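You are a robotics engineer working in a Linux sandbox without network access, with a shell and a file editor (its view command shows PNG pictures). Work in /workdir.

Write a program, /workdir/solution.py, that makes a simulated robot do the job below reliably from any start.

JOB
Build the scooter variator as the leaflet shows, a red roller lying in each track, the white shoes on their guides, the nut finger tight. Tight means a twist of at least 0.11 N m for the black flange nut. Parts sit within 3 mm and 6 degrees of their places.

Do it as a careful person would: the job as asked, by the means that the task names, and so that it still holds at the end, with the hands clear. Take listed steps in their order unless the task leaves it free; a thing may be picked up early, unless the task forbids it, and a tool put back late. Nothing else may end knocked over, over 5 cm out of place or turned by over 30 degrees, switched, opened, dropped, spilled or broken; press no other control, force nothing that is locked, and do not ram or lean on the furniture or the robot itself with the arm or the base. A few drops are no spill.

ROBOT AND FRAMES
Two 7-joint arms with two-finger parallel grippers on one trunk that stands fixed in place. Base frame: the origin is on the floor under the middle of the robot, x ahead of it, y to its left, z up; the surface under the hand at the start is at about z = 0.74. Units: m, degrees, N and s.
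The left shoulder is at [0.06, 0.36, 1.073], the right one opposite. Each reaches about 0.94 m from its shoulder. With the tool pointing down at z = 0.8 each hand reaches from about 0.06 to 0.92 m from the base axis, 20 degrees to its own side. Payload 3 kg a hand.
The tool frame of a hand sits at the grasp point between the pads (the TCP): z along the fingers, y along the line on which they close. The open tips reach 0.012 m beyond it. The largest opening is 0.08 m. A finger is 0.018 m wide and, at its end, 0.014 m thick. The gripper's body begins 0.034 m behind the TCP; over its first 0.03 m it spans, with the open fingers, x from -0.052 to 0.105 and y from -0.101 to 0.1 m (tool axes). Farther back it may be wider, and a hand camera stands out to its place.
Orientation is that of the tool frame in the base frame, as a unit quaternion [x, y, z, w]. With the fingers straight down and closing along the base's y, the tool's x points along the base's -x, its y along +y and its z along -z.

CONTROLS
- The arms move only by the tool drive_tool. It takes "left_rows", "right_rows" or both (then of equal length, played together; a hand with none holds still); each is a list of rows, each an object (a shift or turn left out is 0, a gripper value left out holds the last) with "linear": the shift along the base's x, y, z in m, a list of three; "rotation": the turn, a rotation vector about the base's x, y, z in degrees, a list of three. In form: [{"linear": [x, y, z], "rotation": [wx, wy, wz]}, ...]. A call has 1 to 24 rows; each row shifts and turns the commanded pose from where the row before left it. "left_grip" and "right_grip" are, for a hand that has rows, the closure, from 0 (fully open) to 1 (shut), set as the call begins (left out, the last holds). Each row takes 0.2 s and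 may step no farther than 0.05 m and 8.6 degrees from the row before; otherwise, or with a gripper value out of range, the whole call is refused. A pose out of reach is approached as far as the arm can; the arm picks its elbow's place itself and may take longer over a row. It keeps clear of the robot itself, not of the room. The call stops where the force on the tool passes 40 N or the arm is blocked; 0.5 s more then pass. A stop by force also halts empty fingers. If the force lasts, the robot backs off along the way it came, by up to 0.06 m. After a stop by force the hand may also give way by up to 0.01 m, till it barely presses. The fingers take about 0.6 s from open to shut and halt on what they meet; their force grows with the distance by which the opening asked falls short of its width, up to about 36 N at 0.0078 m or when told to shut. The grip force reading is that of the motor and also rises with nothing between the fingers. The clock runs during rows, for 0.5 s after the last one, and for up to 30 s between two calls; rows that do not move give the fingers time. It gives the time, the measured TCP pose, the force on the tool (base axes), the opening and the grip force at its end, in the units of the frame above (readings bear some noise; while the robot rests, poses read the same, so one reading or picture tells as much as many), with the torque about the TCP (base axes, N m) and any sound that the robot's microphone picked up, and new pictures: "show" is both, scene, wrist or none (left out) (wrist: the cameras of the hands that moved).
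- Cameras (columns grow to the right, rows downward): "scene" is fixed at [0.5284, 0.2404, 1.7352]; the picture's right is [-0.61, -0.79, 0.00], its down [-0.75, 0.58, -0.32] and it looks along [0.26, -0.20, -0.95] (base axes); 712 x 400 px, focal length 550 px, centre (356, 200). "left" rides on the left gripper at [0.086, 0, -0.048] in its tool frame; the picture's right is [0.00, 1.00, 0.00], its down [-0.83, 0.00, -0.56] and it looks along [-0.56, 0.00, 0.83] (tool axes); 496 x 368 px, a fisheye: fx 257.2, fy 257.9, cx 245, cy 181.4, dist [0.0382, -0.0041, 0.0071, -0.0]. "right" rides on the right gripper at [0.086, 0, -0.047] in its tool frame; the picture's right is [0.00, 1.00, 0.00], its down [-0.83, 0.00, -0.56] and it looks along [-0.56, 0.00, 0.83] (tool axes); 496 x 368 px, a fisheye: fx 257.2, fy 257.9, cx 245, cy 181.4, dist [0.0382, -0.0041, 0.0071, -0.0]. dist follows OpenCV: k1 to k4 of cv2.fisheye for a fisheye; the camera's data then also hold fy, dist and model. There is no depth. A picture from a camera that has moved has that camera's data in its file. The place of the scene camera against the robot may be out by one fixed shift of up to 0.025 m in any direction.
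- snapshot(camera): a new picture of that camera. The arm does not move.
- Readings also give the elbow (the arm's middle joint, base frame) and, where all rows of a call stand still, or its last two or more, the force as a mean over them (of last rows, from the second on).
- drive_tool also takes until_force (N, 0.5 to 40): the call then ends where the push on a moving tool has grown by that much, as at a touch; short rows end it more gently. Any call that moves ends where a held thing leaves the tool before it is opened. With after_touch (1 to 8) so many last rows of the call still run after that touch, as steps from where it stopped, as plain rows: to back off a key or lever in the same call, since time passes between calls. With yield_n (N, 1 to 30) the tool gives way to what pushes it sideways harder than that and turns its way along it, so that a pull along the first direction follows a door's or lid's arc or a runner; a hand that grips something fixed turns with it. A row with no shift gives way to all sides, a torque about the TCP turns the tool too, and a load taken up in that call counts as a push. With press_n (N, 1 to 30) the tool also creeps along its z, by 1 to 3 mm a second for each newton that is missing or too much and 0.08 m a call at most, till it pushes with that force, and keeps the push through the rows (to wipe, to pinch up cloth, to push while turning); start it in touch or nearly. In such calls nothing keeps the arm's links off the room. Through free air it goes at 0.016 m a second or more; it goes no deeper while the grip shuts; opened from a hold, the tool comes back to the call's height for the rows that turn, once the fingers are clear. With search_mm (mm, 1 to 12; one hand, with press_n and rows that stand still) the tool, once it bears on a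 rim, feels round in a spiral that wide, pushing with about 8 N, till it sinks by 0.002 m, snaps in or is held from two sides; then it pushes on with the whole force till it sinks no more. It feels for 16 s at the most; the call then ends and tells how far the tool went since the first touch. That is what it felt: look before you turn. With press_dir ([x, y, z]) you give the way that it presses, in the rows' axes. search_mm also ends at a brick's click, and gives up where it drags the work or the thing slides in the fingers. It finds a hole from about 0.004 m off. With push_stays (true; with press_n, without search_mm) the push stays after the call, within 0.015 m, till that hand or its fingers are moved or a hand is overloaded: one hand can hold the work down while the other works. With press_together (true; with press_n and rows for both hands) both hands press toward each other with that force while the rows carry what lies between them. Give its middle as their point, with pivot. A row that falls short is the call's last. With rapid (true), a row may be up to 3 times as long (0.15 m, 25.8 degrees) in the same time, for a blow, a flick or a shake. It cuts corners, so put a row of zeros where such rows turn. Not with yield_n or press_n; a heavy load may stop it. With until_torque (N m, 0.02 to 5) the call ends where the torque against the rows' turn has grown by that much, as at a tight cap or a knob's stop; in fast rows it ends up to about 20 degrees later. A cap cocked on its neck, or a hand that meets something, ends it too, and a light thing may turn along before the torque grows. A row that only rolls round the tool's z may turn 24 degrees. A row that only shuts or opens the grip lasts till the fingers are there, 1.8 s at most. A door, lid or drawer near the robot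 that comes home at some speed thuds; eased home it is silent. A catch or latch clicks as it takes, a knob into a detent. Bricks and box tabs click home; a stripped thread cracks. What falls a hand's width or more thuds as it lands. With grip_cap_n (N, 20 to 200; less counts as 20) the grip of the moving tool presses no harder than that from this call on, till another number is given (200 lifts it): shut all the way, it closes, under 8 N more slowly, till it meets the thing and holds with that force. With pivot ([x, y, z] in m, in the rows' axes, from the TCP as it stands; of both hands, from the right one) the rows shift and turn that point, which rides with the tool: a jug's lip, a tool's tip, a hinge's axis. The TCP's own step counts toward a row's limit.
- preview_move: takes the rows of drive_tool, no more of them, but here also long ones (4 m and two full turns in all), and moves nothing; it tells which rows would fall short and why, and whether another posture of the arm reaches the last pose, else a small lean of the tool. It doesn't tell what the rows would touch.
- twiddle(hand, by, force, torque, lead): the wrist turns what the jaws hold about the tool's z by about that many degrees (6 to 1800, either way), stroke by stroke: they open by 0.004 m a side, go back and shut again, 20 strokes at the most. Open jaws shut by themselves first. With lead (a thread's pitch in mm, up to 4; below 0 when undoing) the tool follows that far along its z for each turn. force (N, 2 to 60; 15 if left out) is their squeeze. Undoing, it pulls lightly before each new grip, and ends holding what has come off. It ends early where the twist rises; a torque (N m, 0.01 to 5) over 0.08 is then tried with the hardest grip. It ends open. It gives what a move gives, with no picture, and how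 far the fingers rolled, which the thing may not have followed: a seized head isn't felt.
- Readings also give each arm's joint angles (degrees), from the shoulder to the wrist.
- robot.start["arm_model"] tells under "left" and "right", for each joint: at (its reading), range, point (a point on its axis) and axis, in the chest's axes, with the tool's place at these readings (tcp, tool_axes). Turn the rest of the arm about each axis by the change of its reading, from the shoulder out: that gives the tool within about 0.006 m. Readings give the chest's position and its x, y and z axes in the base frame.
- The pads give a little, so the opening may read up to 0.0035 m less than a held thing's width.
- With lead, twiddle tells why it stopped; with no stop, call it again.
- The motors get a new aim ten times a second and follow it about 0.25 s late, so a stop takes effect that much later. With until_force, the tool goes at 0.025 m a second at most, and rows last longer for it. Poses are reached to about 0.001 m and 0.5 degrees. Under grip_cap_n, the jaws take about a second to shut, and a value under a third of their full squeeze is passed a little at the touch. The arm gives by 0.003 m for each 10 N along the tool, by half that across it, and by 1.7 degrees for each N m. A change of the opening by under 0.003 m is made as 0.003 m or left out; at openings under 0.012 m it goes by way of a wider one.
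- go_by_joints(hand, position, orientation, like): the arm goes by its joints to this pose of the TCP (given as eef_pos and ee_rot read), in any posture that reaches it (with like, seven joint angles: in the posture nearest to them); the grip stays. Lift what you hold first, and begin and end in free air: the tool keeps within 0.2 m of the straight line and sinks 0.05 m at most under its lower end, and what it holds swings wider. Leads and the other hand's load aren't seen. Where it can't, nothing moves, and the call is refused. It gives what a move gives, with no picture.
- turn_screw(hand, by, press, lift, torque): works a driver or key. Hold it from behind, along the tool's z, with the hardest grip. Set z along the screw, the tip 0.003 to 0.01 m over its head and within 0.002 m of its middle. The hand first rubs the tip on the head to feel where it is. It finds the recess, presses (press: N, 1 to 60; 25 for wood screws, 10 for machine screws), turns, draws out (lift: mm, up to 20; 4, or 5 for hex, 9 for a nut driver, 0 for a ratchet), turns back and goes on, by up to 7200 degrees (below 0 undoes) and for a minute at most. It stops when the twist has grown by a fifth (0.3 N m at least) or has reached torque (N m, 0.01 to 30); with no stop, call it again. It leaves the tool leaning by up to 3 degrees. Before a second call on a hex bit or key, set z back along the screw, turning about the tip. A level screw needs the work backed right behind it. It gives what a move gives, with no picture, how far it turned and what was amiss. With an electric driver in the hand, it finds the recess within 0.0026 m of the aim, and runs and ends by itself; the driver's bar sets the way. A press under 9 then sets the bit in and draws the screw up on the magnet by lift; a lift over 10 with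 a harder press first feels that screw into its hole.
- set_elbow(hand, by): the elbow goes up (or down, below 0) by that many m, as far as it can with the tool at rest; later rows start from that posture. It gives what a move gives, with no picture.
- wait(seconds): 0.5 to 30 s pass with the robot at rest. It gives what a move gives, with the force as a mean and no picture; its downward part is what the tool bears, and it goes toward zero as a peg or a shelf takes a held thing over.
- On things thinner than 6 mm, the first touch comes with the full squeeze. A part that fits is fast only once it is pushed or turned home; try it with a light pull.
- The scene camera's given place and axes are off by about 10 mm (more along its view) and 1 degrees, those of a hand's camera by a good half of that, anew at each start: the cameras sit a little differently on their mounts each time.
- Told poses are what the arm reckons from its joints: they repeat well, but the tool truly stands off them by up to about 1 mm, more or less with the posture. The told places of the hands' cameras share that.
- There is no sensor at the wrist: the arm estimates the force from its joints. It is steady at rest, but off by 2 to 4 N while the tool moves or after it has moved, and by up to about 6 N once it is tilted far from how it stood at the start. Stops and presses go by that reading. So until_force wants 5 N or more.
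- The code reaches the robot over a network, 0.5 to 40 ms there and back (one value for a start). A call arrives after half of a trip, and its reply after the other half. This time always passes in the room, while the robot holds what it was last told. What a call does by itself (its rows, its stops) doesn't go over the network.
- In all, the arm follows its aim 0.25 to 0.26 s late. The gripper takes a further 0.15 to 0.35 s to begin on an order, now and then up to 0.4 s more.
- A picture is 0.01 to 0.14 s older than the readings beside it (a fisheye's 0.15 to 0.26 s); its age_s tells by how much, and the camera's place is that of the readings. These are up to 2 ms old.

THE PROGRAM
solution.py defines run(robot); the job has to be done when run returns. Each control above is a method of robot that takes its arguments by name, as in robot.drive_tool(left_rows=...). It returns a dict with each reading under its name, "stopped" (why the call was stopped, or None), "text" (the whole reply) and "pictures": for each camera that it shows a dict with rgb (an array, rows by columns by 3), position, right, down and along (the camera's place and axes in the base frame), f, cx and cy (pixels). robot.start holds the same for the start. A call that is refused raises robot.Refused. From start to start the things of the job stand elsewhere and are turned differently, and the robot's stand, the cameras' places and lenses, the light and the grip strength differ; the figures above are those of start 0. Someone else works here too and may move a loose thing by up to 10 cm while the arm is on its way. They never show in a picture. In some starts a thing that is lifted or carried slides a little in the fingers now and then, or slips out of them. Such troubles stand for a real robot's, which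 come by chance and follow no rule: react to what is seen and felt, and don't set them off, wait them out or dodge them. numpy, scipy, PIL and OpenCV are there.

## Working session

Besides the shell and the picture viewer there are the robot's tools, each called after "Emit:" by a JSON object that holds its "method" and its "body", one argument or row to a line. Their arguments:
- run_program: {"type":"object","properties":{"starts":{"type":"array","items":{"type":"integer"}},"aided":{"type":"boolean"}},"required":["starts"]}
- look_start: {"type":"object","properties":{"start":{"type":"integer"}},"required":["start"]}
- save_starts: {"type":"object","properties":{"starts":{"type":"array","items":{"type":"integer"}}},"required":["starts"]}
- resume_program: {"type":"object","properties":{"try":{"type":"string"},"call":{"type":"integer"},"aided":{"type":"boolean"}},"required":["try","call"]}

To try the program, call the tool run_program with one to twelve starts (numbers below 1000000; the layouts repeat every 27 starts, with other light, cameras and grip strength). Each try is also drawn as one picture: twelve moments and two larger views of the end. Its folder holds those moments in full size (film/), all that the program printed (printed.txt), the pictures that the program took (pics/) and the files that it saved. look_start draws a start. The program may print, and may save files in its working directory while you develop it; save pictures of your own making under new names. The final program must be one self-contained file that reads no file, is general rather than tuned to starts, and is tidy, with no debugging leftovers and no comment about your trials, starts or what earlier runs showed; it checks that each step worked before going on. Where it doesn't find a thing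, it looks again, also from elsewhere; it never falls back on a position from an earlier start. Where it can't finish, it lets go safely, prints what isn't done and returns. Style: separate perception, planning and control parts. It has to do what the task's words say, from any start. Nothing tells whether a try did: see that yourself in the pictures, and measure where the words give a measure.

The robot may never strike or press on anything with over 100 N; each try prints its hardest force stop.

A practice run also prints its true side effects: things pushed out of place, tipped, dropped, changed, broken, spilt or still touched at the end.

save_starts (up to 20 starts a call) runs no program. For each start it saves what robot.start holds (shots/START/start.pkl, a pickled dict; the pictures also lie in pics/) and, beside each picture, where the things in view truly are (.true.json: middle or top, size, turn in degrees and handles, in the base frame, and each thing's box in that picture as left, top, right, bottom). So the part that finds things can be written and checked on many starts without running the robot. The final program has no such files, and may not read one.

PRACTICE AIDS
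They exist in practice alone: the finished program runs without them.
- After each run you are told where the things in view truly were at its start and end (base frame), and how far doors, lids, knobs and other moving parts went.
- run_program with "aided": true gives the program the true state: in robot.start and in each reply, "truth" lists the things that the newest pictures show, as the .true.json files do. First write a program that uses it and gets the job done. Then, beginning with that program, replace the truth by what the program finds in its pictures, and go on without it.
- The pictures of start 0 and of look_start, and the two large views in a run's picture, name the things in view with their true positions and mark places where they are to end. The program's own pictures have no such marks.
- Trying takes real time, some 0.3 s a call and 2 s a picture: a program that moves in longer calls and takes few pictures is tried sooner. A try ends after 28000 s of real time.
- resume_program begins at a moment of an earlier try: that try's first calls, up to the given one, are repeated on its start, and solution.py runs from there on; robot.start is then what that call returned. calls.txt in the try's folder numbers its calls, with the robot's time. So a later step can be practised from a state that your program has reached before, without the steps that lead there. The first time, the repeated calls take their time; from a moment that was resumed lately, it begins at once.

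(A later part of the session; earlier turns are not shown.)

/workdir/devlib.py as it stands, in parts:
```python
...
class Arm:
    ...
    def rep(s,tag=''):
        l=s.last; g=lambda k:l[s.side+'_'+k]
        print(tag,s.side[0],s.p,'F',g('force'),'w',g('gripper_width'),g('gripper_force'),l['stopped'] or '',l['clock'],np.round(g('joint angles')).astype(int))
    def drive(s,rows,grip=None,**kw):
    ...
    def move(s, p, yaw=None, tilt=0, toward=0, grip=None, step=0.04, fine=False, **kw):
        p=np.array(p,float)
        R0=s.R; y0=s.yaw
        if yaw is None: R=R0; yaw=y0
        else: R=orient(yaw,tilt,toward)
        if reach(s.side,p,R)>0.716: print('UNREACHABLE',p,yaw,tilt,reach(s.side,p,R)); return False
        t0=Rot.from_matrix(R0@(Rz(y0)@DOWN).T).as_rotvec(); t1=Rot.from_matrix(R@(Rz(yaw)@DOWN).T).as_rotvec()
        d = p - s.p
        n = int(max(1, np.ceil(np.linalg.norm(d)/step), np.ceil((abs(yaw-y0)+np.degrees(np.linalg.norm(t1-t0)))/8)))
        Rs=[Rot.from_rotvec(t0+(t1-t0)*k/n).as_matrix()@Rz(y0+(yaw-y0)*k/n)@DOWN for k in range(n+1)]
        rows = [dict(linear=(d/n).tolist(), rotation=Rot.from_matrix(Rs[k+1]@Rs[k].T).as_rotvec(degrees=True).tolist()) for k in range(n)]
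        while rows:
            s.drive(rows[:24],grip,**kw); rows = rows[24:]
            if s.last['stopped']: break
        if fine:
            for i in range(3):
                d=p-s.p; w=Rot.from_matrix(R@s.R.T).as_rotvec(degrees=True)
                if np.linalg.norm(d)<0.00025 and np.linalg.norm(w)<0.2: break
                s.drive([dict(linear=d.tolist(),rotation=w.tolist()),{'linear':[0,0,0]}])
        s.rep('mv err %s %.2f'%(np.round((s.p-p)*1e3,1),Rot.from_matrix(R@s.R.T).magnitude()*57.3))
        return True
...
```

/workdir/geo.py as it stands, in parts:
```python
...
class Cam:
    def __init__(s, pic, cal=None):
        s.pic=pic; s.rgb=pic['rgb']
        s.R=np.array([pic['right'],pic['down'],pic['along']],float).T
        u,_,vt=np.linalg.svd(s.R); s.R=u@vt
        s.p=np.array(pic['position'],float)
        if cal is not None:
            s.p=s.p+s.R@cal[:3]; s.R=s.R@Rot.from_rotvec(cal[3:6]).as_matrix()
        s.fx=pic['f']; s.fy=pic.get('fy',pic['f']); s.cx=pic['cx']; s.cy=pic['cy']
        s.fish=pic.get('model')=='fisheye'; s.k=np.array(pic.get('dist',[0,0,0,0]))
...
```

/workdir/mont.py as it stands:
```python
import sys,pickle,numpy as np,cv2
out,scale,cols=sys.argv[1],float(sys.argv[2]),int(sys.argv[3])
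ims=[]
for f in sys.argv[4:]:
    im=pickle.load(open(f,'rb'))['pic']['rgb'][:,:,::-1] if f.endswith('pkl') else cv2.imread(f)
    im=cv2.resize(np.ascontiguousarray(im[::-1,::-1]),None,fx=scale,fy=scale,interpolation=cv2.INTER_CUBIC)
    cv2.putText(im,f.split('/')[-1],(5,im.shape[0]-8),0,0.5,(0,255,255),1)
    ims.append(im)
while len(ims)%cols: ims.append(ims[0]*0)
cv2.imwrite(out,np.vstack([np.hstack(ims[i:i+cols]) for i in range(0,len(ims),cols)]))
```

```bash
cd /workdir; sed -i "s/^def Rz/_log=open('log.txt','a')\ndef log(*a): print(*a,file=_log,flush=True)\ndef Rz/; s/print(tag/log(tag/; s/print('UNREACH/log('UNREACH/" devlib.py; python3 mont.py tmp/a.png 1 4 runs/006_start{1,2,4,6,10,12}/SR1.pkl runs/006_start{1,10}/SL0.pkl runs/006_start{4,6}/SR2.pkl runs/006_start{2,12}/SR0.pkl
```

```text
(no output)
```

View /workdir/tmp/a.png

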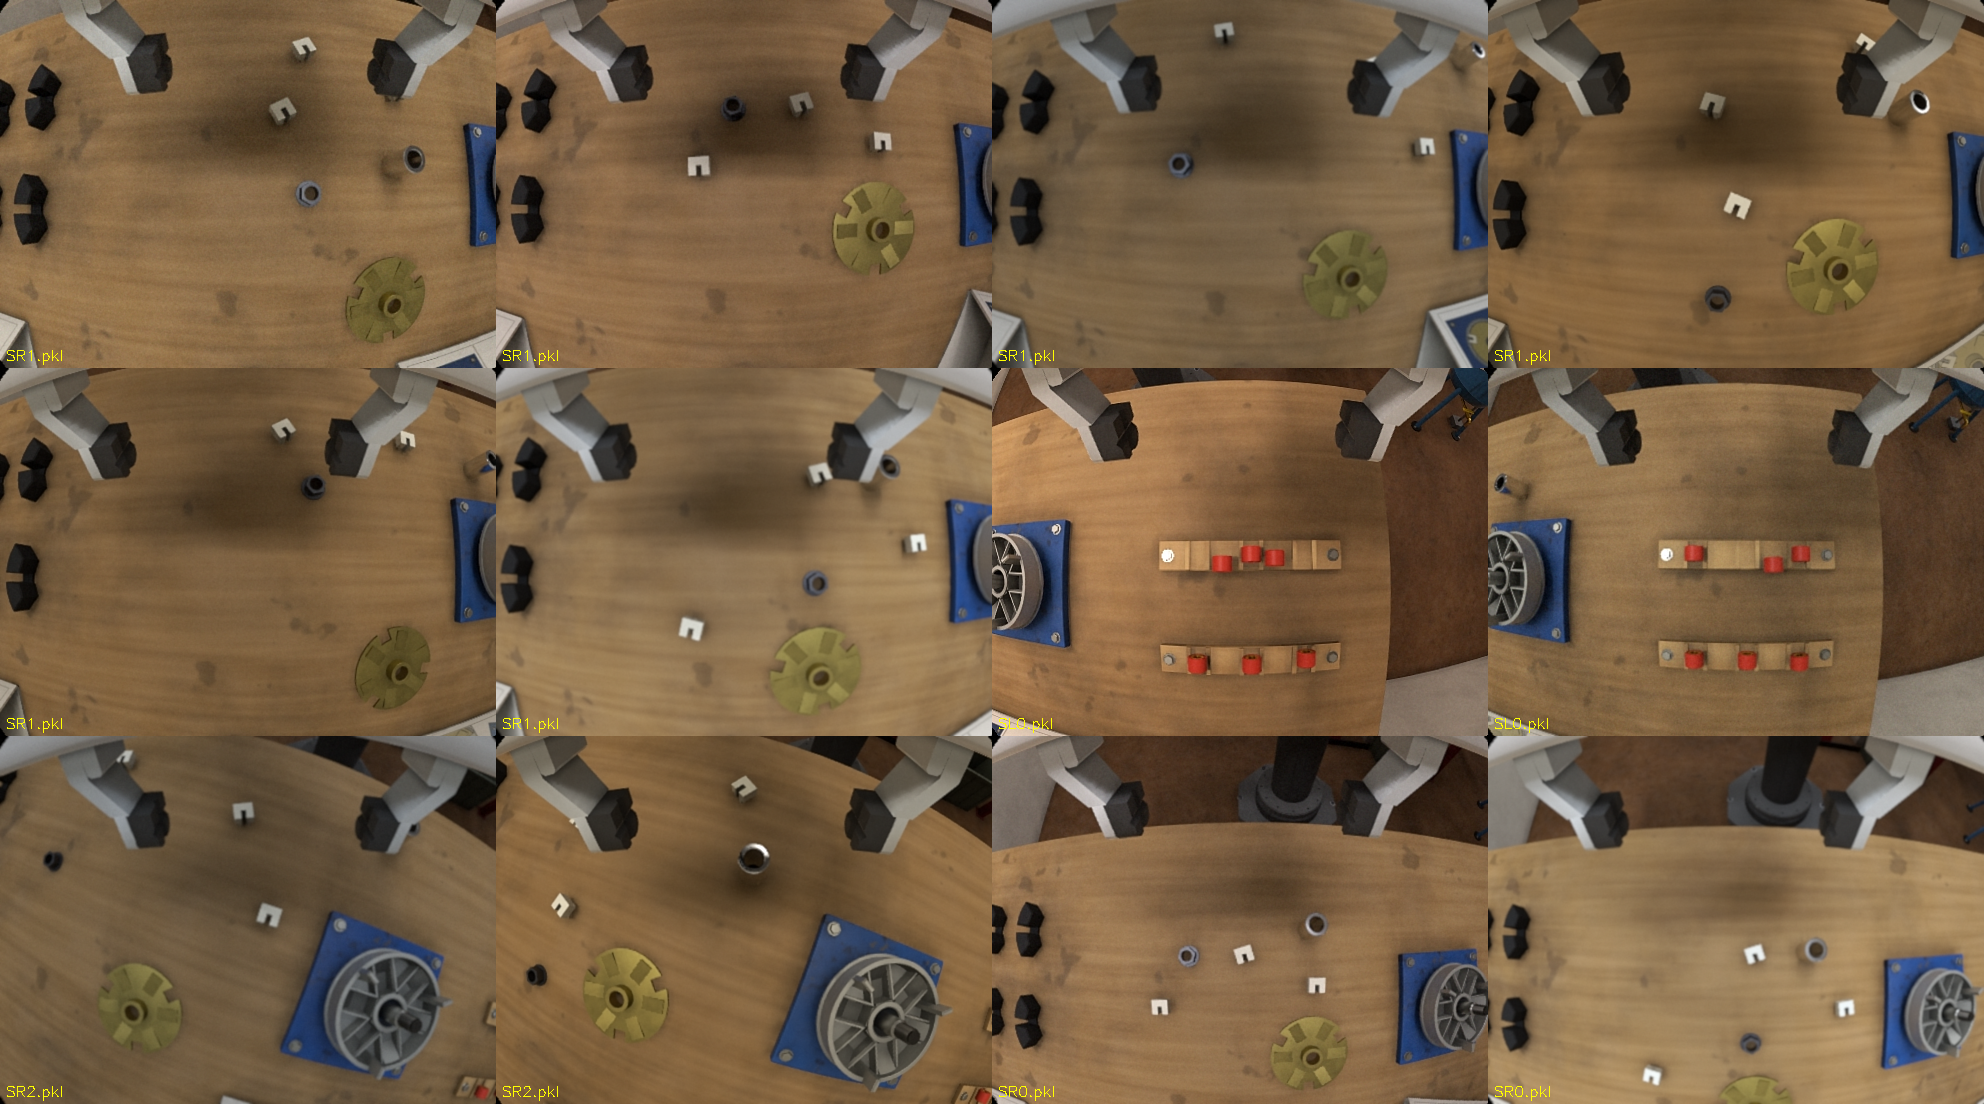

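```bash
cd /workdir; mkdir -p src; cat > src/a_geometry.py <<'EOF'
"""Builds the scooter variator: sleeve, six rollers, ramp plate, three guide shoes, flange nut.

The right hand brings far parts within reach of the left hand, which does the assembly.
Lengths are in mm, angles in degrees, forces in N; a pose is a 4 x 4 matrix.
"""
import itertools

import cv2
import numpy as np
from numpy.lib.stride_tricks import sliding_window_view
from scipy.spatial.transform import Rotation

# ======================================================================================
# Geometry
# ======================================================================================

UP = np.array([0.0, 0.0, 1.0])


def pose(position=(0, 0, 0), rotation=None):
    result = np.eye(4)
    result[:3, 3] = position
    if rotation is not None:
        result[:3, :3] = rotation
    return result


def turn(vector):
    """Rotation matrix of a rotation vector."""
    return cv2.Rodrigues(np.radians(np.asarray(vector, float)))[0]


def turn_vector(rotation):
    return Rotation.from_matrix(rotation[:3, :3]).as_rotvec(degrees=True)


def spin(yaw):
    return turn([0, 0, yaw])


def heading(yaw):
    return spin(yaw)[:, 0]


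def bearing(vector):
    return np.degrees(np.arctan2(vector[1], vector[0]))


def wrap(angle, period=360):
    return (angle + period / 2) % period - period / 2


def angle_between(a, b):
    return np.degrees(np.arctan2(np.linalg.norm(np.cross(a, b)), np.dot(a, b)))


def turn_onto(a, b):
    """The shortest rotation that takes direction a to direction b."""
    axis = np.cross(a, b)
    return turn(axis / (np.linalg.norm(axis) + 1e-12) * angle_between(a, b))


def invert(frame):
    return pose(-frame[:3, 3] @ frame[:3, :3], frame[:3, :3].T)


def apply(frame, points):
    return np.asarray(points, float) @ frame[:3, :3].T + frame[:3, 3]


def shifted(frame, offset):
    return pose(frame[:3, 3] + offset, frame[:3, :3])


def nudged(frame, step):
    """The frame shifted by step[:3] and turned about its own origin by step[3:], in outer axes."""
    return pose(frame[:3, 3] + step[:3], turn(step[3:6]) @ frame[:3, :3])


def gap(a, b):
    """Level distance between two points."""
    return float(np.hypot(a[0] - b[0], a[1] - b[1]))


class Shape:
    """A rigid body: points along its edges, and the boxes and tubes that hide what lies behind."""

    def __init__(self):
        self.points = np.zeros((0, 3))
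        self.tangents = np.zeros((0, 3))
        self.boxes, self.tubes, self.outlines = [], [], []

    def add(self, points, tangents):
        self.points = np.vstack([self.points, points])
        self.tangents = np.vstack([self.tangents, tangents])

    def line(self, start, end, count, yaw=0):
        start, end = spin(yaw) @ start, spin(yaw) @ end
        along = (np.arange(count)[:, None] + 1) / (count + 1)
        self.add(start + (end - start) * along, np.tile((end - start) / np.linalg.norm(end - start), (count, 1)))

    def loop(self, corners, z, count):
        for a, b in zip(corners, corners[1:] + corners[:1]):
            self.line((*a, z), (*b, z), count)

    def arc(self, radius, z, count, first=0, last=360):
        a = np.radians(first + (last - first) * (np.arange(count) + 0.5) / count)
        self.add(np.c_[radius * np.cos(a), radius * np.sin(a), np.full(count, z)],
                 np.c_[-np.sin(a), np.cos(a), np.zeros(count)])

    def box(self, a, b, yaw=0):
        self.boxes.append((np.minimum(a, b), np.maximum(a, b), spin(yaw)))

    def tube(self, inner, outer, bottom, top, outline=0):
        self.tubes.append((inner, outer, bottom, top))
        if outline:
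            self.outlines.append((outer, np.linspace(bottom, top, outline + 2)[1:-1]))

    def edges(self, eye):
        """Edge points and their tangents, with the outlines of round sides as seen from eye."""
        points, tangents = [self.points], [self.tangents]
        for radius, heights in self.outlines:
            spread = np.degrees(np.arccos(min(1.0, radius / (gap(eye, (0, 0)) + 1e-9))))
            for side in (-1, 1):
                points.append(radius * heading(bearing(eye) + side * spread) + heights[:, None] * UP)
                tangents.append(np.tile(UP, (len(heights), 1)))
        return np.vstack(points), np.vstack(tangents)

    def hides(self, points, eye, skin=0.25):
        rays = eye - points + 1e-7
        rays /= np.linalg.norm(rays, axis=1, keepdims=True)
        hidden = np.zeros(len(points), bool)
        for low, high, axes in self.boxes:
            origin, ray = points @ axes, rays @ axes + 1e-12
            a, b = (low - origin) / ray, (high - origin) / ray
            hidden |= np.maximum(a, b).min(1) - np.maximum(np.minimum(a, b).max(1), 0) > skin
        level = (rays[:, :2] ** 2).sum(1)
        closest = -(points[:, :2] * rays[:, :2]).sum(1) / level
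        for inner, outer, bottom, top in self.tubes:
            a, b = (bottom - points[:, 2]) / rays[:, 2], (top - points[:, 2]) / rays[:, 2]
            enter, leave = np.maximum(np.minimum(a, b), 0), np.maximum(a, b)
            inside = []
            for radius in (outer - 0.02, inner):
                half = np.sqrt(np.maximum(closest ** 2 - ((points[:, :2] ** 2).sum(1) - radius ** 2) / level, 0))
                inside.append(np.maximum(np.minimum(closest + half, leave) - np.maximum(closest - half, enter), 0))
            hidden |= inside[0] - inside[1] > skin
        return hidden

EOF
cat > src/b_models.py <<'EOF'

# ======================================================================================
# Models of the fixture, the parts and the fingers
# ======================================================================================

TRACKS = (30, 90, 150, 210, 270, 330)
GUIDES = (0, 120, 240)
BASE_HALF, BASE_TOP = 69.9, 10.0
RIM_TOP, GUIDE_TOP, SHAFT_TOP = 48.9, 65.8, 82.0
FINGER_TIP = 12.0


def base_shape():
    shape = Shape()
    corners = [(BASE_HALF * a, BASE_HALF * b) for a, b in ((1, 1), (-1, 1), (-1, -1), (1, -1))]
    shape.loop(corners, BASE_TOP, 16)
    shape.loop(corners, 0.5, 16)
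    shape.box((-BASE_HALF, -BASE_HALF, 0), (BASE_HALF, BASE_HALF, BASE_TOP))
    shape.tube(47.55, 51.45, 20, RIM_TOP)
    shape.tube(0, 52, 15, 25)
    shape.arc(51.45, RIM_TOP, 70)
    shape.arc(47.55, RIM_TOP, 70)
    shape.tube(0, 7.5, 20, SHAFT_TOP - 3)
    return shape


def pulley_shape():
    shape = Shape()
    shape.tube(47.55, 51.45, 20, RIM_TOP)
    shape.arc(51.45, RIM_TOP, 70)
    shape.arc(47.55, RIM_TOP, 70)
    shape.tube(12.9, 16.9, 20, 45.1)
    shape.arc(16.9, 45.1, 30)
    shape.arc(12.9, 45.1, 30)
    shape.tube(0, 7.5, 43, 62, outline=4)
    shape.tube(0, 5.9, 62, SHAFT_TOP, outline=6)
    shape.arc(5.7, SHAFT_TOP, 12)
    for yaw, side in itertools.product(TRACKS, (-1, 1)):
        for y in (8.8, 10.6):
            shape.line((18, side * y, 41.7), (46, side * y, 41.7), 5, yaw)
        shape.box((15, side * 8.8, 20), (46, side * 10.6, 41.7), yaw)
    for yaw in GUIDES:
        shape.box((40, -2, 20), (51, 2, GUIDE_TOP), yaw)
        for y in (-2, 2):
            shape.line((40, y, GUIDE_TOP), (51, y, GUIDE_TOP), 4, yaw)
            for x in (40, 51):
                shape.line((x, y, RIM_TOP), (x, y, GUIDE_TOP), 5, yaw)
    return shape


def sleeve_shape():
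    shape = Shape()
    shape.tube(8, 12, 0, 42, outline=7)
    shape.arc(11.8, 41.8, 30)
    shape.arc(8.1, 42, 24)
    shape.arc(11.8, 0.2, 18)
    shape.arc(8.1, 0, 18)
    return shape


def roller_shape():
    shape = Shape()
    shape.tube(0, 9, -7, 7, outline=7)
    for z in (-7, 7):
        shape.arc(8.8, z, 26)
        shape.arc(5.5, z, 10)
    return shape


def plate_shape():
    shape = Shape()
    for yaw in GUIDES:
        for z in (0, 3):
            shape.arc(46, z, 22, yaw + 9, yaw + 111)
            shape.line((34.1, -6.3, z), (34.1, 6.3, z), 5, yaw)
            for y in (-6.3, 6.3):
                shape.line((34.1, y, z), (45.5, y, z), 5, yaw)
        for y in (-1, 1):
            shape.box((30, 6.3 * y, 0), (44, 14 * y, 3), yaw)
        for k in range(7):
            shape.box((20, -6.3, 0), (45.5, 6.3, 3), yaw + 18 + 14 * k)
    shape.tube(7.8, 34.1, 0, 3)
    shape.tube(7.8, 11.9, 3, 15, outline=4)
    shape.arc(11.9, 15, 20)
    shape.arc(7.8, 15, 20)
    shape.arc(11.9, 3, 20)
    return shape


def shoe_shape():
    shape = Shape()
    shape.loop([(8, 9), (-8, 9), (-8, -9), (8, -9), (8, -2.4), (-0.6, -2.4), (-0.6, 2.4), (8, 2.4)], 17.8, 5)
    for y in (-1, 1):
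        shape.box((-8, 2.4 * y, 6.7), (8, 9 * y, 17.8))
        shape.box((-5.5, 2.4 * y, 0), (8, 5.7 * y, 6.7))
        shape.line((8, 2.4 * y, 0), (8, 2.4 * y, 17.8), 6)
        shape.line((-8, 9 * y, 6.7), (8, 9 * y, 6.7), 5)
        shape.line((-5.5, 5.7 * y, 0), (8, 5.7 * y, 0), 3)
        for x in (-8, 8):
            shape.line((x, 9 * y, 6.7), (x, 9 * y, 17.8), 4)
        for x in (-5.5, 8):
            shape.line((x, 5.7 * y, 0), (x, 5.7 * y, 6.7), 2)
    shape.line((-8, -9, 6.7), (-8, 9, 6.7), 5)
    shape.line((-5.5, -5.7, 0), (-5.5, 5.7, 0), 3)
    shape.box((-8, -9, 6.7), (-0.6, 9, 17.8))
    shape.box((-5.5, -5.7, 0), (-0.6, 5.7, 6.7))
    return shape


def nut_shape():
    """The corners of the hexagon lie on the x axis, so that two flats face along y."""
    shape = Shape()
    corners = [tuple(9.76 * heading(yaw)[:2]) for yaw in range(0, 360, 60)]
    shape.loop(corners, 12.9, 5)
    shape.loop(corners, 1.8, 3)
    for corner in corners:
        shape.line((*corner, 1.8), (*corner, 12.9), 3)
    for yaw in (0, 60, 120):
        shape.box((-4.88, -8.45, 1), (4.88, 8.45, 12.9), yaw)
    shape.tube(0, 11.9, 0, 1.8)
    shape.arc(6.2, 12.9, 20)
    shape.arc(11.9, 1.8, 20)
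    shape.arc(11.9, 0, 24)
    shape.arc(6.2, 0, 16)
    return shape


PAD = dict(a=8.75, zt=11.8, zb=-4.5, zf=-3.7, yt=9.8, yb=10.3, yc=8.2, yd=8.2, ot=14.7, ob=15.2)


def pad_shape(opening, d=PAD):
    """The edges of both finger pads that the hand's own camera sees, in the tool frame."""
    shape = Shape()
    for side in (-1, 1):
        def corner(x, y, z):
            return x, side * (opening / 2 + y), z
        shape.line(corner(d['a'], 1, d['zt']), corner(d['a'], d['yt'], d['zt']), 7)
        shape.line(corner(d['a'], d['yt'], d['zt']), corner(d['a'], d['yb'], d['zb']), 10)
        shape.line(corner(d['a'], d['yc'], d['zb']), corner(-d['a'], d['yd'], d['zb']), 6)
        shape.line(corner(-d['a'], 1, d['zf']), corner(-d['a'], 9, d['zf']), 6)
        shape.line(corner(d['a'], d['ot'], d['zt']), corner(d['a'], d['ob'], d['zb']), 6)
    return shape


def finger_shape(opening):
    """Boxes that enclose both fingers, in the tool frame."""
    shape = Shape()
    for side in (-1, 1):
        for x, inner, outer, back, front in ((9.5, -0.4, 16, -6, 12.8), (10.5, 7, 24, -16, -5), (12, 12, 31, -45, -14)):
            shape.box((-x, side * (opening / 2 + inner), back), (x, side * (opening / 2 + outer), front))
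    return shape


BASE, PULLEY = base_shape(), pulley_shape()

EOF
cat > src/c_vision.py <<'EOF'

# ======================================================================================
# Perception: cameras and the fitting of shapes to pictures
# ======================================================================================


class Picture:
    """One picture with its lens. 'told' is the camera pose that the robot reports."""

    def __init__(self, data):
        self.rgb = np.ascontiguousarray(data["rgb"])
        self.image = cv2.GaussianBlur(self.rgb.astype(np.float32), (0, 0), 0.6)
        self.focal = np.array([data["f"], data.get("fy", data["f"])], float)
        self.centre = np.array([data["cx"], data["cy"]], float)
        self.dist = np.array(data["dist"], float) if data.get("model") == "fisheye" else None
        axes = np.array([data["right"], data["down"], data["along"]], float).T
        self.told = pose(np.array(data["position"]) * 1000, Rotation.from_matrix(axes).as_matrix())
        self._field = None

    def _stretch(self, angle):
        return 1 + sum(k * angle ** (2 * i + 2) for i, k in enumerate(self.dist))

    def project(self, points):
        """Pixels of points given in the camera frame."""
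        if self.dist is None:
            scale = 1 / np.maximum(points[..., 2], 1e-6)
        else:
            radius = np.hypot(points[..., 0], points[..., 1]) + 1e-9
            angle = np.arctan2(radius, points[..., 2])
            scale = angle * self._stretch(np.minimum(angle, 1.4)) / radius
        return points[..., :2] * scale[..., None] * self.focal + self.centre

    def rays(self, pixels):
        """Directions, in the camera frame, of pixels."""
        flat = (np.asarray(pixels, float) - self.centre) / self.focal
        radius = np.linalg.norm(flat, axis=-1, keepdims=True) + 1e-9
        angle = np.arctan(radius)
        if self.dist is not None:
            for _ in range(8):
                angle = radius / self._stretch(angle)
        return np.concatenate([flat / radius * np.sin(angle), np.cos(angle)], -1)

    def inside(self, pixels, margin=5):
        return np.all((pixels > margin) & (pixels < np.array(self.rgb.shape[1::-1]) - 1 - margin), -1)

    def from_above(self, camera, centre, half, step):
        """The picture laid onto the level plane through centre, and each cell's place."""
        ticks = np.arange(-half, half + step, step)
        places = np.stack([*np.meshgrid(centre[0] + ticks, centre[1] + ticks, indexing="ij"),
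                           np.full((len(ticks),) * 2, centre[2])], -1)
        pixels = self.project(apply(invert(camera), places)).astype(np.float32)
        return cv2.remap(self.image, pixels[..., 0], pixels[..., 1], cv2.INTER_LINEAR), places

    def edge_field(self):
        """Per pixel, the edge direction as a doubled angle; length 1 on a clear edge, 0 off it."""
        if self._field is None:
            image = cv2.GaussianBlur(np.sqrt(self.image + 6) * 20, (0, 0), 0.6)
            gx, gy = (cv2.Sobel(image, cv2.CV_32F, *order, scale=1 / 8) for order in ((1, 0), (0, 1)))
            xx, yy, xy = (cv2.GaussianBlur(a.mean(-1), (0, 0), 0.6) for a in (gx * gx, gy * gy, gx * gy))
            floor = 4 + 2 * np.median(xx + yy)
            self._field = np.stack([xx - yy, 2 * xy], -1) / (xx + yy + floor)[..., None]
        return self._field

    def nearest_edges(self, pixels, normals, reach):
        """Offset along each normal to the likeliest edge within reach, and how far to trust it."""
        steps = np.arange(-reach - 1.5, reach + 1.51, 0.5)
        across = normals[:, ::-1] * [-1, 1]
        profile = 0
        for side in (-1, 0, 1):
            grid = ((pixels + side * across)[:, None] + steps[:, None] * normals[:, None]).astype(np.float32)
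            profile += cv2.remap(self.image, grid[..., 0], grid[..., 1], cv2.INTER_CUBIC,
                                 borderMode=cv2.BORDER_REPLICATE) / 3
        slope = np.sqrt(((profile[:, 2:] - profile[:, :-2]) ** 2).mean(-1))
        before, here, after, steps = slope[:, :-2], slope[:, 1:-1], slope[:, 2:], steps[2:-2]
        merit = ((here >= before) & (here > after)) * np.sqrt(here) * np.exp(-0.5 * (steps / (0.6 * reach)) ** 2)
        best = np.arange(len(pixels)), merit.argmax(1)
        bend = np.minimum(before[best] - 2 * here[best] + after[best], -1e-6)
        trust = (merit[best] > 0) * np.clip((here[best] - 2) / 6, 0, 1)
        return (trust > 0) * (steps[best[1]] + 0.25 * (before[best] - after[best]) / bend), trust


class Shot(Picture):
    """A hand camera's picture, with the hand's pose and opening and the camera's place on it."""

    def __init__(self, data, hand, opening, mount=None):
        super().__init__(data)
        self.hand, self.opening = hand, opening
        self.mount = invert(hand) @ self.told if mount is None else mount
        self.blockers = [(finger_shape(opening), hand)]

    @property
    def camera(self):
        return self.hand @ self.mount

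    def pixels(self, points):
        return self.project(apply(invert(self.camera), points))

    def on_plane(self, pixels, origin, normal=UP):
        eye, rays = self.camera[:3, 3], self.rays(pixels) @ self.camera[:3, :3].T
        return eye + rays * (((origin - eye) @ normal) / (rays @ normal))[..., None]

    def sees(self, points):
        """Which of these points lie in the picture with nothing known in front of them."""
        clear = self.inside(self.pixels(points))
        for shape, frame in self.blockers:
            back = invert(frame)
            clear &= ~shape.hides(apply(back, points), apply(back, self.camera[:3, 3]))
        return clear

    def trace(self, shape, local):
        """The visible edge points of a shape posed in the camera frame, their pixels and normals."""
        eye = invert(local)[:3, 3]
        points, tangents = shape.edges(eye)
        keep = ~shape.hides(points, eye)
        if shape.boxes or shape.tubes:
            keep &= self.sees(apply(self.camera @ local, points))
        points, tangents = points[keep], tangents[keep]
        pixels = self.project(apply(local, points))
        along = self.project(apply(local, points + tangents)) - pixels
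        return points, pixels, along[:, ::-1] * [-1, 1] / (np.linalg.norm(along, axis=1, keepdims=True) + 1e-9)

    def match(self, shape, frame, span=0):
        """How well the shape's edges agree with the picture (0 to 1), at the best shift within
        span pixels, and that shift; None if too little of the shape is in view."""
        _, pixels, normals = self.trace(shape, invert(self.camera) @ frame)
        if len(pixels) < 0.2 * len(shape.points):
            return None, np.zeros(2)
        field = cv2.copyMakeBorder(self.edge_field(), span, span, span, span, cv2.BORDER_CONSTANT)
        columns, rows = np.rint(np.clip(pixels, 0, np.array(self.rgb.shape[1::-1]) - 1)).astype(int).T
        windows = sliding_window_view(field, (2 * span + 1, 2 * span + 1), axis=(0, 1))[rows, columns]
        doubled = np.c_[normals[:, 0] ** 2 - normals[:, 1] ** 2, 2 * normals[:, 0] * normals[:, 1]]
        scores = np.tensordot(doubled.astype(np.float32), windows, 2) / len(pixels)
        row, column = np.unravel_index(scores.argmax(), scores.shape)
        return float(scores.max()), np.array([column - span, row - span], float)


def align(sights, sigma, reaches, start=None):
    """Least-squares fit of shapes to the edges in pictures.

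    sights holds (shot, shape, place), where place(x) is the shape's pose in the camera frame.
    x is drawn toward 0 by its prior spread sigma; reaches are the search widths, in pixels."""
    sigma = np.asarray(sigma, float)
    u = np.zeros(len(sigma)) if start is None else start / sigma
    for reach in reaches:
        slopes, misses, trusts = [np.zeros((0, len(u)))], [np.zeros(0)], [np.zeros(0)]
        for shot, shape, place in sights:
            points, pixels, normals = shot.trace(shape, place(u * sigma))
            if len(points) == 0:
                continue
            offsets, trust = shot.nearest_edges(pixels, normals, reach)
            moved = [shot.project(apply(place((u + step) * sigma), points)) for step in 1e-3 * np.eye(len(u))]
            slopes.append(((np.array(moved) - pixels) * normals).sum(-1).T * 1e3)
            misses.append(offsets)
            trusts.append(trust)
        slope, miss, trust = np.vstack(slopes), np.concatenate(misses), np.concatenate(trusts)
        step = np.zeros(len(u))
        for k in range(12):
            weight = trust / (1 + ((slope @ step - miss) / max(0.6, 0.5 * reach * 0.8 ** k)) ** 2) ** 2
            step = np.linalg.solve(slope.T @ (slope * weight[:, None]) + np.eye(len(u)), slope.T @ (weight * miss) - u)
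        u = u + step
    return u * sigma


def refine(shots, shape, frame, sigma, reaches=(3, 2, 1.5), axes=np.eye(4), prior=None):
    """The pose of a shape fitted to one or more shots; sigma is its freedom in the given axes,
    about the prior pose if there is one, else about the starting pose."""
    local, origin = invert(axes) @ frame, invert(axes) @ (frame if prior is None else prior)
    start = np.r_[local[:3, 3] - origin[:3, 3], turn_vector(local[:3, :3] @ origin[:3, :3].T)]
    sights = [(shot, shape, lambda x, view=invert(shot.camera) @ axes: view @ nudged(origin, x)) for shot in shots]
    return axes @ nudged(origin, align(sights, sigma, reaches, start))


def scan(shot, shape, frames, span, anchor=(0, 0, 0), normal=UP):
    """Each pose slid within its plane to where it suits the shot best: (score, pose), best first."""
    found = []
    for frame in frames:
        score, shift = shot.match(shape, frame, span)
        if score is not None:
            point = apply(frame, anchor)
            found.append((score, shifted(frame, shot.on_plane(shot.pixels(point) + shift, point, normal) - point)))
    return sorted(found, key=lambda item: -item[0])


# ======================================================================================
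# Perception: the fixture and the calibration of the hand cameras
# ======================================================================================


def is_blue(image):
    red, green, blue = np.moveaxis(image, -1, 0)
    return (blue > 1.45 * red + 6) & (blue > 1.1 * green)


def find_base(picture, camera, centre, half):
    """Rough pose of the blue base, found as a square of its size; None if there is none."""
    step = 2.0
    image, places = picture.from_above(camera, centre + BASE_TOP * UP, half, step)
    count, labels, stats, _ = cv2.connectedComponentsWithStats(
        cv2.morphologyEx(is_blue(image).astype(np.uint8), cv2.MORPH_CLOSE, np.ones((3, 3))))
    for label in sorted(range(1, count), key=lambda k: -stats[k, cv2.CC_STAT_AREA])[:4]:
        middle, sides, yaw = cv2.minAreaRect(places[labels == label][:, :2].astype(np.float32))
        if max(abs(side - 2 * BASE_HALF) for side in sides) < 22:
            return pose((*middle, centre[2]), spin(wrap(yaw, 90)))
    return None


def mount_from_pads(shots):
    """The camera's place on the hand, as far as the fingers in its pictures tell it."""
    pads = [pad_shape(shot.opening) for shot in shots]
    nominal, best = shots[0].mount, (-1.0, None)
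    for depth in np.arange(-12, 12.1, 2):
        guess = nominal @ pose((0, 0, depth))
        tip = apply(invert(guess), (8, 0, 4))
        shifts, scores = [], []
        for shot, shape in zip(shots, pads):
            score, shift = shot.match(shape, shot.camera @ invert(guess), 40)
            scores.append(score)
            shifts.append(shift)
        if np.mean(scores) > best[0]:
            seen = shots[0].rays(shots[0].project(tip) + np.median(shifts, 0)) * np.linalg.norm(tip)
            best = np.mean(scores), guess @ pose(tip - seen)
    sights = [(shot, shape, lambda x: invert(nudged(best[1], x))) for shot, shape in zip(shots, pads)]
    return nudged(best[1], align(sights, [4, 4, 4, 0.5, 0.5, 0.5], (4, 3, 2, 1.5)))


def calibrate(shots, fixture):
    """The camera's place on the hand and the fixture's pose, from shots of the bare fixture.

    Each shot may stand a little off the pose that the arm reports for it."""
    mount = mount_from_pads(shots)
    for shot in shots:
        shot.mount = mount
    seen = [found[0][1] for found in (scan(shot, BASE, [fixture], 25, (0, 0, 25)) for shot in shots) if found]
    fixture = pose(np.median([frame[:3, 3] for frame in seen], 0), fixture[:3, :3])
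    sigma = [3, 3, 3, 1, 1, 1] + [4, 4, 3, 0.15, 0.15, 3] + [0.25, 0.25, 0.25, 0.06, 0.06, 0.06] * len(shots)

    def fit(frames, reaches, start=None):
        sights = [(shot, pad_shape(shot.opening), lambda x: invert(nudged(mount, x))) for shot in shots]
        for (k, shot), (shape, frame) in itertools.product(enumerate(shots), frames):
            sights.append((shot, shape, lambda x, k=k, hand=shot.hand, frame=frame:
                           invert(nudged(hand, x[12 + 6 * k:]) @ nudged(mount, x)) @ nudged(fixture, x[6:]) @ frame))
        return align(sights, sigma, reaches, start)

    x = fit([(BASE, np.eye(4))], (7, 5, 3, 2))
    for shot in shots:
        shot.mount = nudged(mount, x)
    turns = [pose(rotation=spin(yaw)) for yaw in range(-60, 60, 2)]
    on_base = max(turns, key=lambda t: sum(shot.match(PULLEY, nudged(fixture, x[6:]) @ t, 1)[0] or 0 for shot in shots))
    pulley = refine(shots, PULLEY, nudged(fixture, x[6:]) @ on_base, [0.01, 0.01, 0.01, 0.01, 0.01, 2])
    on_base = pose(rotation=spin(bearing((invert(nudged(fixture, x[6:])) @ pulley)[:3, 0])))
    x = fit([(BASE, np.eye(4)), (PULLEY, on_base)], (2, 1.5), x)
    mount, pulley = nudged(mount, x), nudged(fixture, x[6:]) @ on_base
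    for shot in shots:
        shot.mount = mount
    return mount, pulley, float(np.mean([shot.match(PULLEY, pulley, 2)[0] or 0 for shot in shots]))

EOF
cat > dev.py <<'EOF'
import glob,pickle,json,time
exec(''.join(open(f).read() for f in sorted(glob.glob('/workdir/src/[a-f]_*.py'))))
np.set_printoptions(precision=2,suppress=True,linewidth=170)
def load(f,mount=None):
    d=pickle.load(open(f,'rb')); s=Shot(d['pic'],pose(d['p']*1000,d['R']),d['w']*1000,mount); s.truth=d.get('truth'); s.name=f; return s
def overlay(shot,items,size=400,pad=10,g=0.7):
    tr=[shot.trace(sh,invert(shot.camera)@fr)[1] for sh,fr in items]; uv=np.vstack(tr)
    if not len(uv): return np.zeros((size,size,3),np.uint8)
    c=(uv.min(0)+uv.max(0))/2; half=(uv.max(0)-uv.min(0)).max()/2+pad; k=size/2/half
    M=np.array([[-k,0,size/2+k*c[0]],[0,-k,size/2+k*c[1]]])
    im=cv2.warpAffine(np.ascontiguousarray(shot.rgb[:,:,::-1]),M,(size,size),flags=cv2.INTER_CUBIC); im=(255*(im/255.)**g).astype(np.uint8)
    for t,col in zip(tr,itertools.cycle([(0,255,0),(255,0,255),(0,255,255),(255,255,0)])):
        for p in t: cv2.circle(im,tuple(int(round(a)) for a in M@[*p,1]),1,col,-1)
    return im
def sheet(ims,cols,f='/workdir/tmp/a.png'):
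    ims=list(ims)
    while len(ims)%cols: ims.append(ims[0]*0)
    cv2.imwrite(f,np.vstack([np.hstack(ims[i:i+cols]) for i in range(0,len(ims),cols)]))
EOF
cat > t5.py <<'EOF'
from dev import *
for s in range(14):
    st=pickle.load(open(f'shots/{s}/start.pkl','rb')); o=[]
    for c in('left','right','scene'):
        p=Picture(st['pictures'][c]); b=find_base(p,p.told,np.array([650,0,740.]),450); o.append(None if b is None else np.r_[b[:2,3],bearing(b[:3,0])].round())
    print(s,*o)
out={}
for s in(1,2,4,6,10,12):
    for side,n in(('L',5),('R',4)):
        shots=[load(f'runs/006_start{s}/{side}{i}.pkl') for i in range(n)]; nom=shots[0].mount; t=time.time()
        m,fx,sc=calibrate(shots,pose((778,66,740)))
        print(s,side,m[:3,3]-nom[:3,3],turn_vector(m[:3,:3]@nom[:3,:3].T),fx[:3,3],turn_vector(fx),round(sc,2),round(time.time()-t,1),np.round([x.match(pad_shape(x.opening),x.hand)[0] for x in shots],2))
        out[s,side]=m,fx
pickle.dump(out,open('tmp/cals.pkl','wb'))
EOF
python3 t5.py
```

```text
0 [783.  62.   0.] [787.  55.  -1.] [789.  87.  -2.]
1 [784.  62.   0.] [783.  54.   0.] [798.  66.   0.]
2 [775.  63.   0.] [783.  56.   0.] [801.  62.   0.]
3 [787.  55.   0.] [779.  54.   0.] [804.  76.   0.]
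4 [786.  61.   0.] [782.  52.   0.] [786.  69.   0.]
5 [782.  69.   0.] [770.  47.   0.] [819.  53.   0.]
6 [783.  59.   0.] [773.  64.   0.] [770.  56.   0.]
7 [769.  55.   0.] [786.  56.   0.] None
8 [782.  54.   0.] [775.  59.   0.] [804.  70.   0.]
9 [772.  61.   0.] [768.  53.   0.] [785.  66.   0.]
10 [774.  65.   0.] [775.  67.   0.] [786.  59.   0.]
11 [787.  61.   0.] [775.  45.   0.] [796.  65.   0.]
12 [785.  53.   0.] [780.  72.   0.] [775.  62.   0.]
13 [780.  74.   0.] [768.  49.   0.] [802.  70.   0.]
1 L [-0.14 -3.37  9.66] [-0.03 -0.39 -0.11] [785.95  60.31 740.67] [-0.09 -0.08  0.24] 0.83 1.1 [0.89 0.9  0.87 0.84 0.94]
1 R [0.29 9.02 6.99] [-0.14 -0.41  0.15] [785.29  60.49 739.49] [ 0.03  0.07 -0.03] 0.77 0.8 [0.96 0.93 0.79 0.88]
2 L [ 0.48  2.08 -6.14] [-0.27 -0.34 -0.35] [784.9   59.86 739.23] [-0.05  0.11  0.13] 0.8 1.1 [0.88 0.88 0.93 0.75 0.86]
2 R [ 2.41 -0.41  1.63] [-0.44 -0.06 -0.01] [784.95  61.32 740.45] [0.07 0.06 0.07] 0.77 0.8 [0.95 0.94 0.87 0.93]
4 L [-3.38 -6.75  6.48] [-0.56  0.08 -0.16] [785.19  60.01 739.45] [-0.06  0.12  0.28] 0.8 1.1 [0.87 0.85 0.91 0.78 0.89]
4 R [ 0.11  5.78 -2.51] [ 0.22 -0.13 -0.3 ] [785.66  60.83 738.98] [-0.05  0.04  0.15] 0.76 0.9 [0.91 0.94 0.86 0.88]
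6 L [ 4.81  4.63 -4.39] [-0.07 -0.34 -0.23] [784.91  59.79 739.07] [-0.06  0.06  0.11] 0.81 1.1 [0.87 0.84 0.89 0.72 0.91]
6 R [-9.57 -2.47  4.9 ] [ 0.44 -0.46 -0.38] [784.55  60.74 739.12] [0.03 0.09 0.17] 0.8 0.8 [0.96 0.95 0.88 0.91]
10 L [ 3.31 -3.15  4.48] [ 0.2  -0.69 -0.43] [784.57  59.81 738.8 ] [-0.04  0.12  0.11] 0.8 1.1 [0.94 0.9  0.87 0.73 0.8 ]
10 R [-0.61 -9.18  1.  ] [ 0.28 -0.67 -0.16] [785.76  59.53 739.04] [-0.05  0.03  0.13] 0.79 0.8 [0.96 0.94 0.89 0.93]
12 L [-7.17 -3.3  13.11] [-0.29 -0.24 -0.63] [785.17  60.33 739.15] [-0.04  0.1   0.2 ] 0.83 1.1 [0.94 0.89 0.9  0.86 0.93]
12 R [-1.69 -5.77 -0.37] [ 0.83 -0.4  -0.14] [785.48  60.45 739.45] [-0.01  0.08  0.29] 0.77 0.8 [0.94 0.94 0.86 0.92]
```

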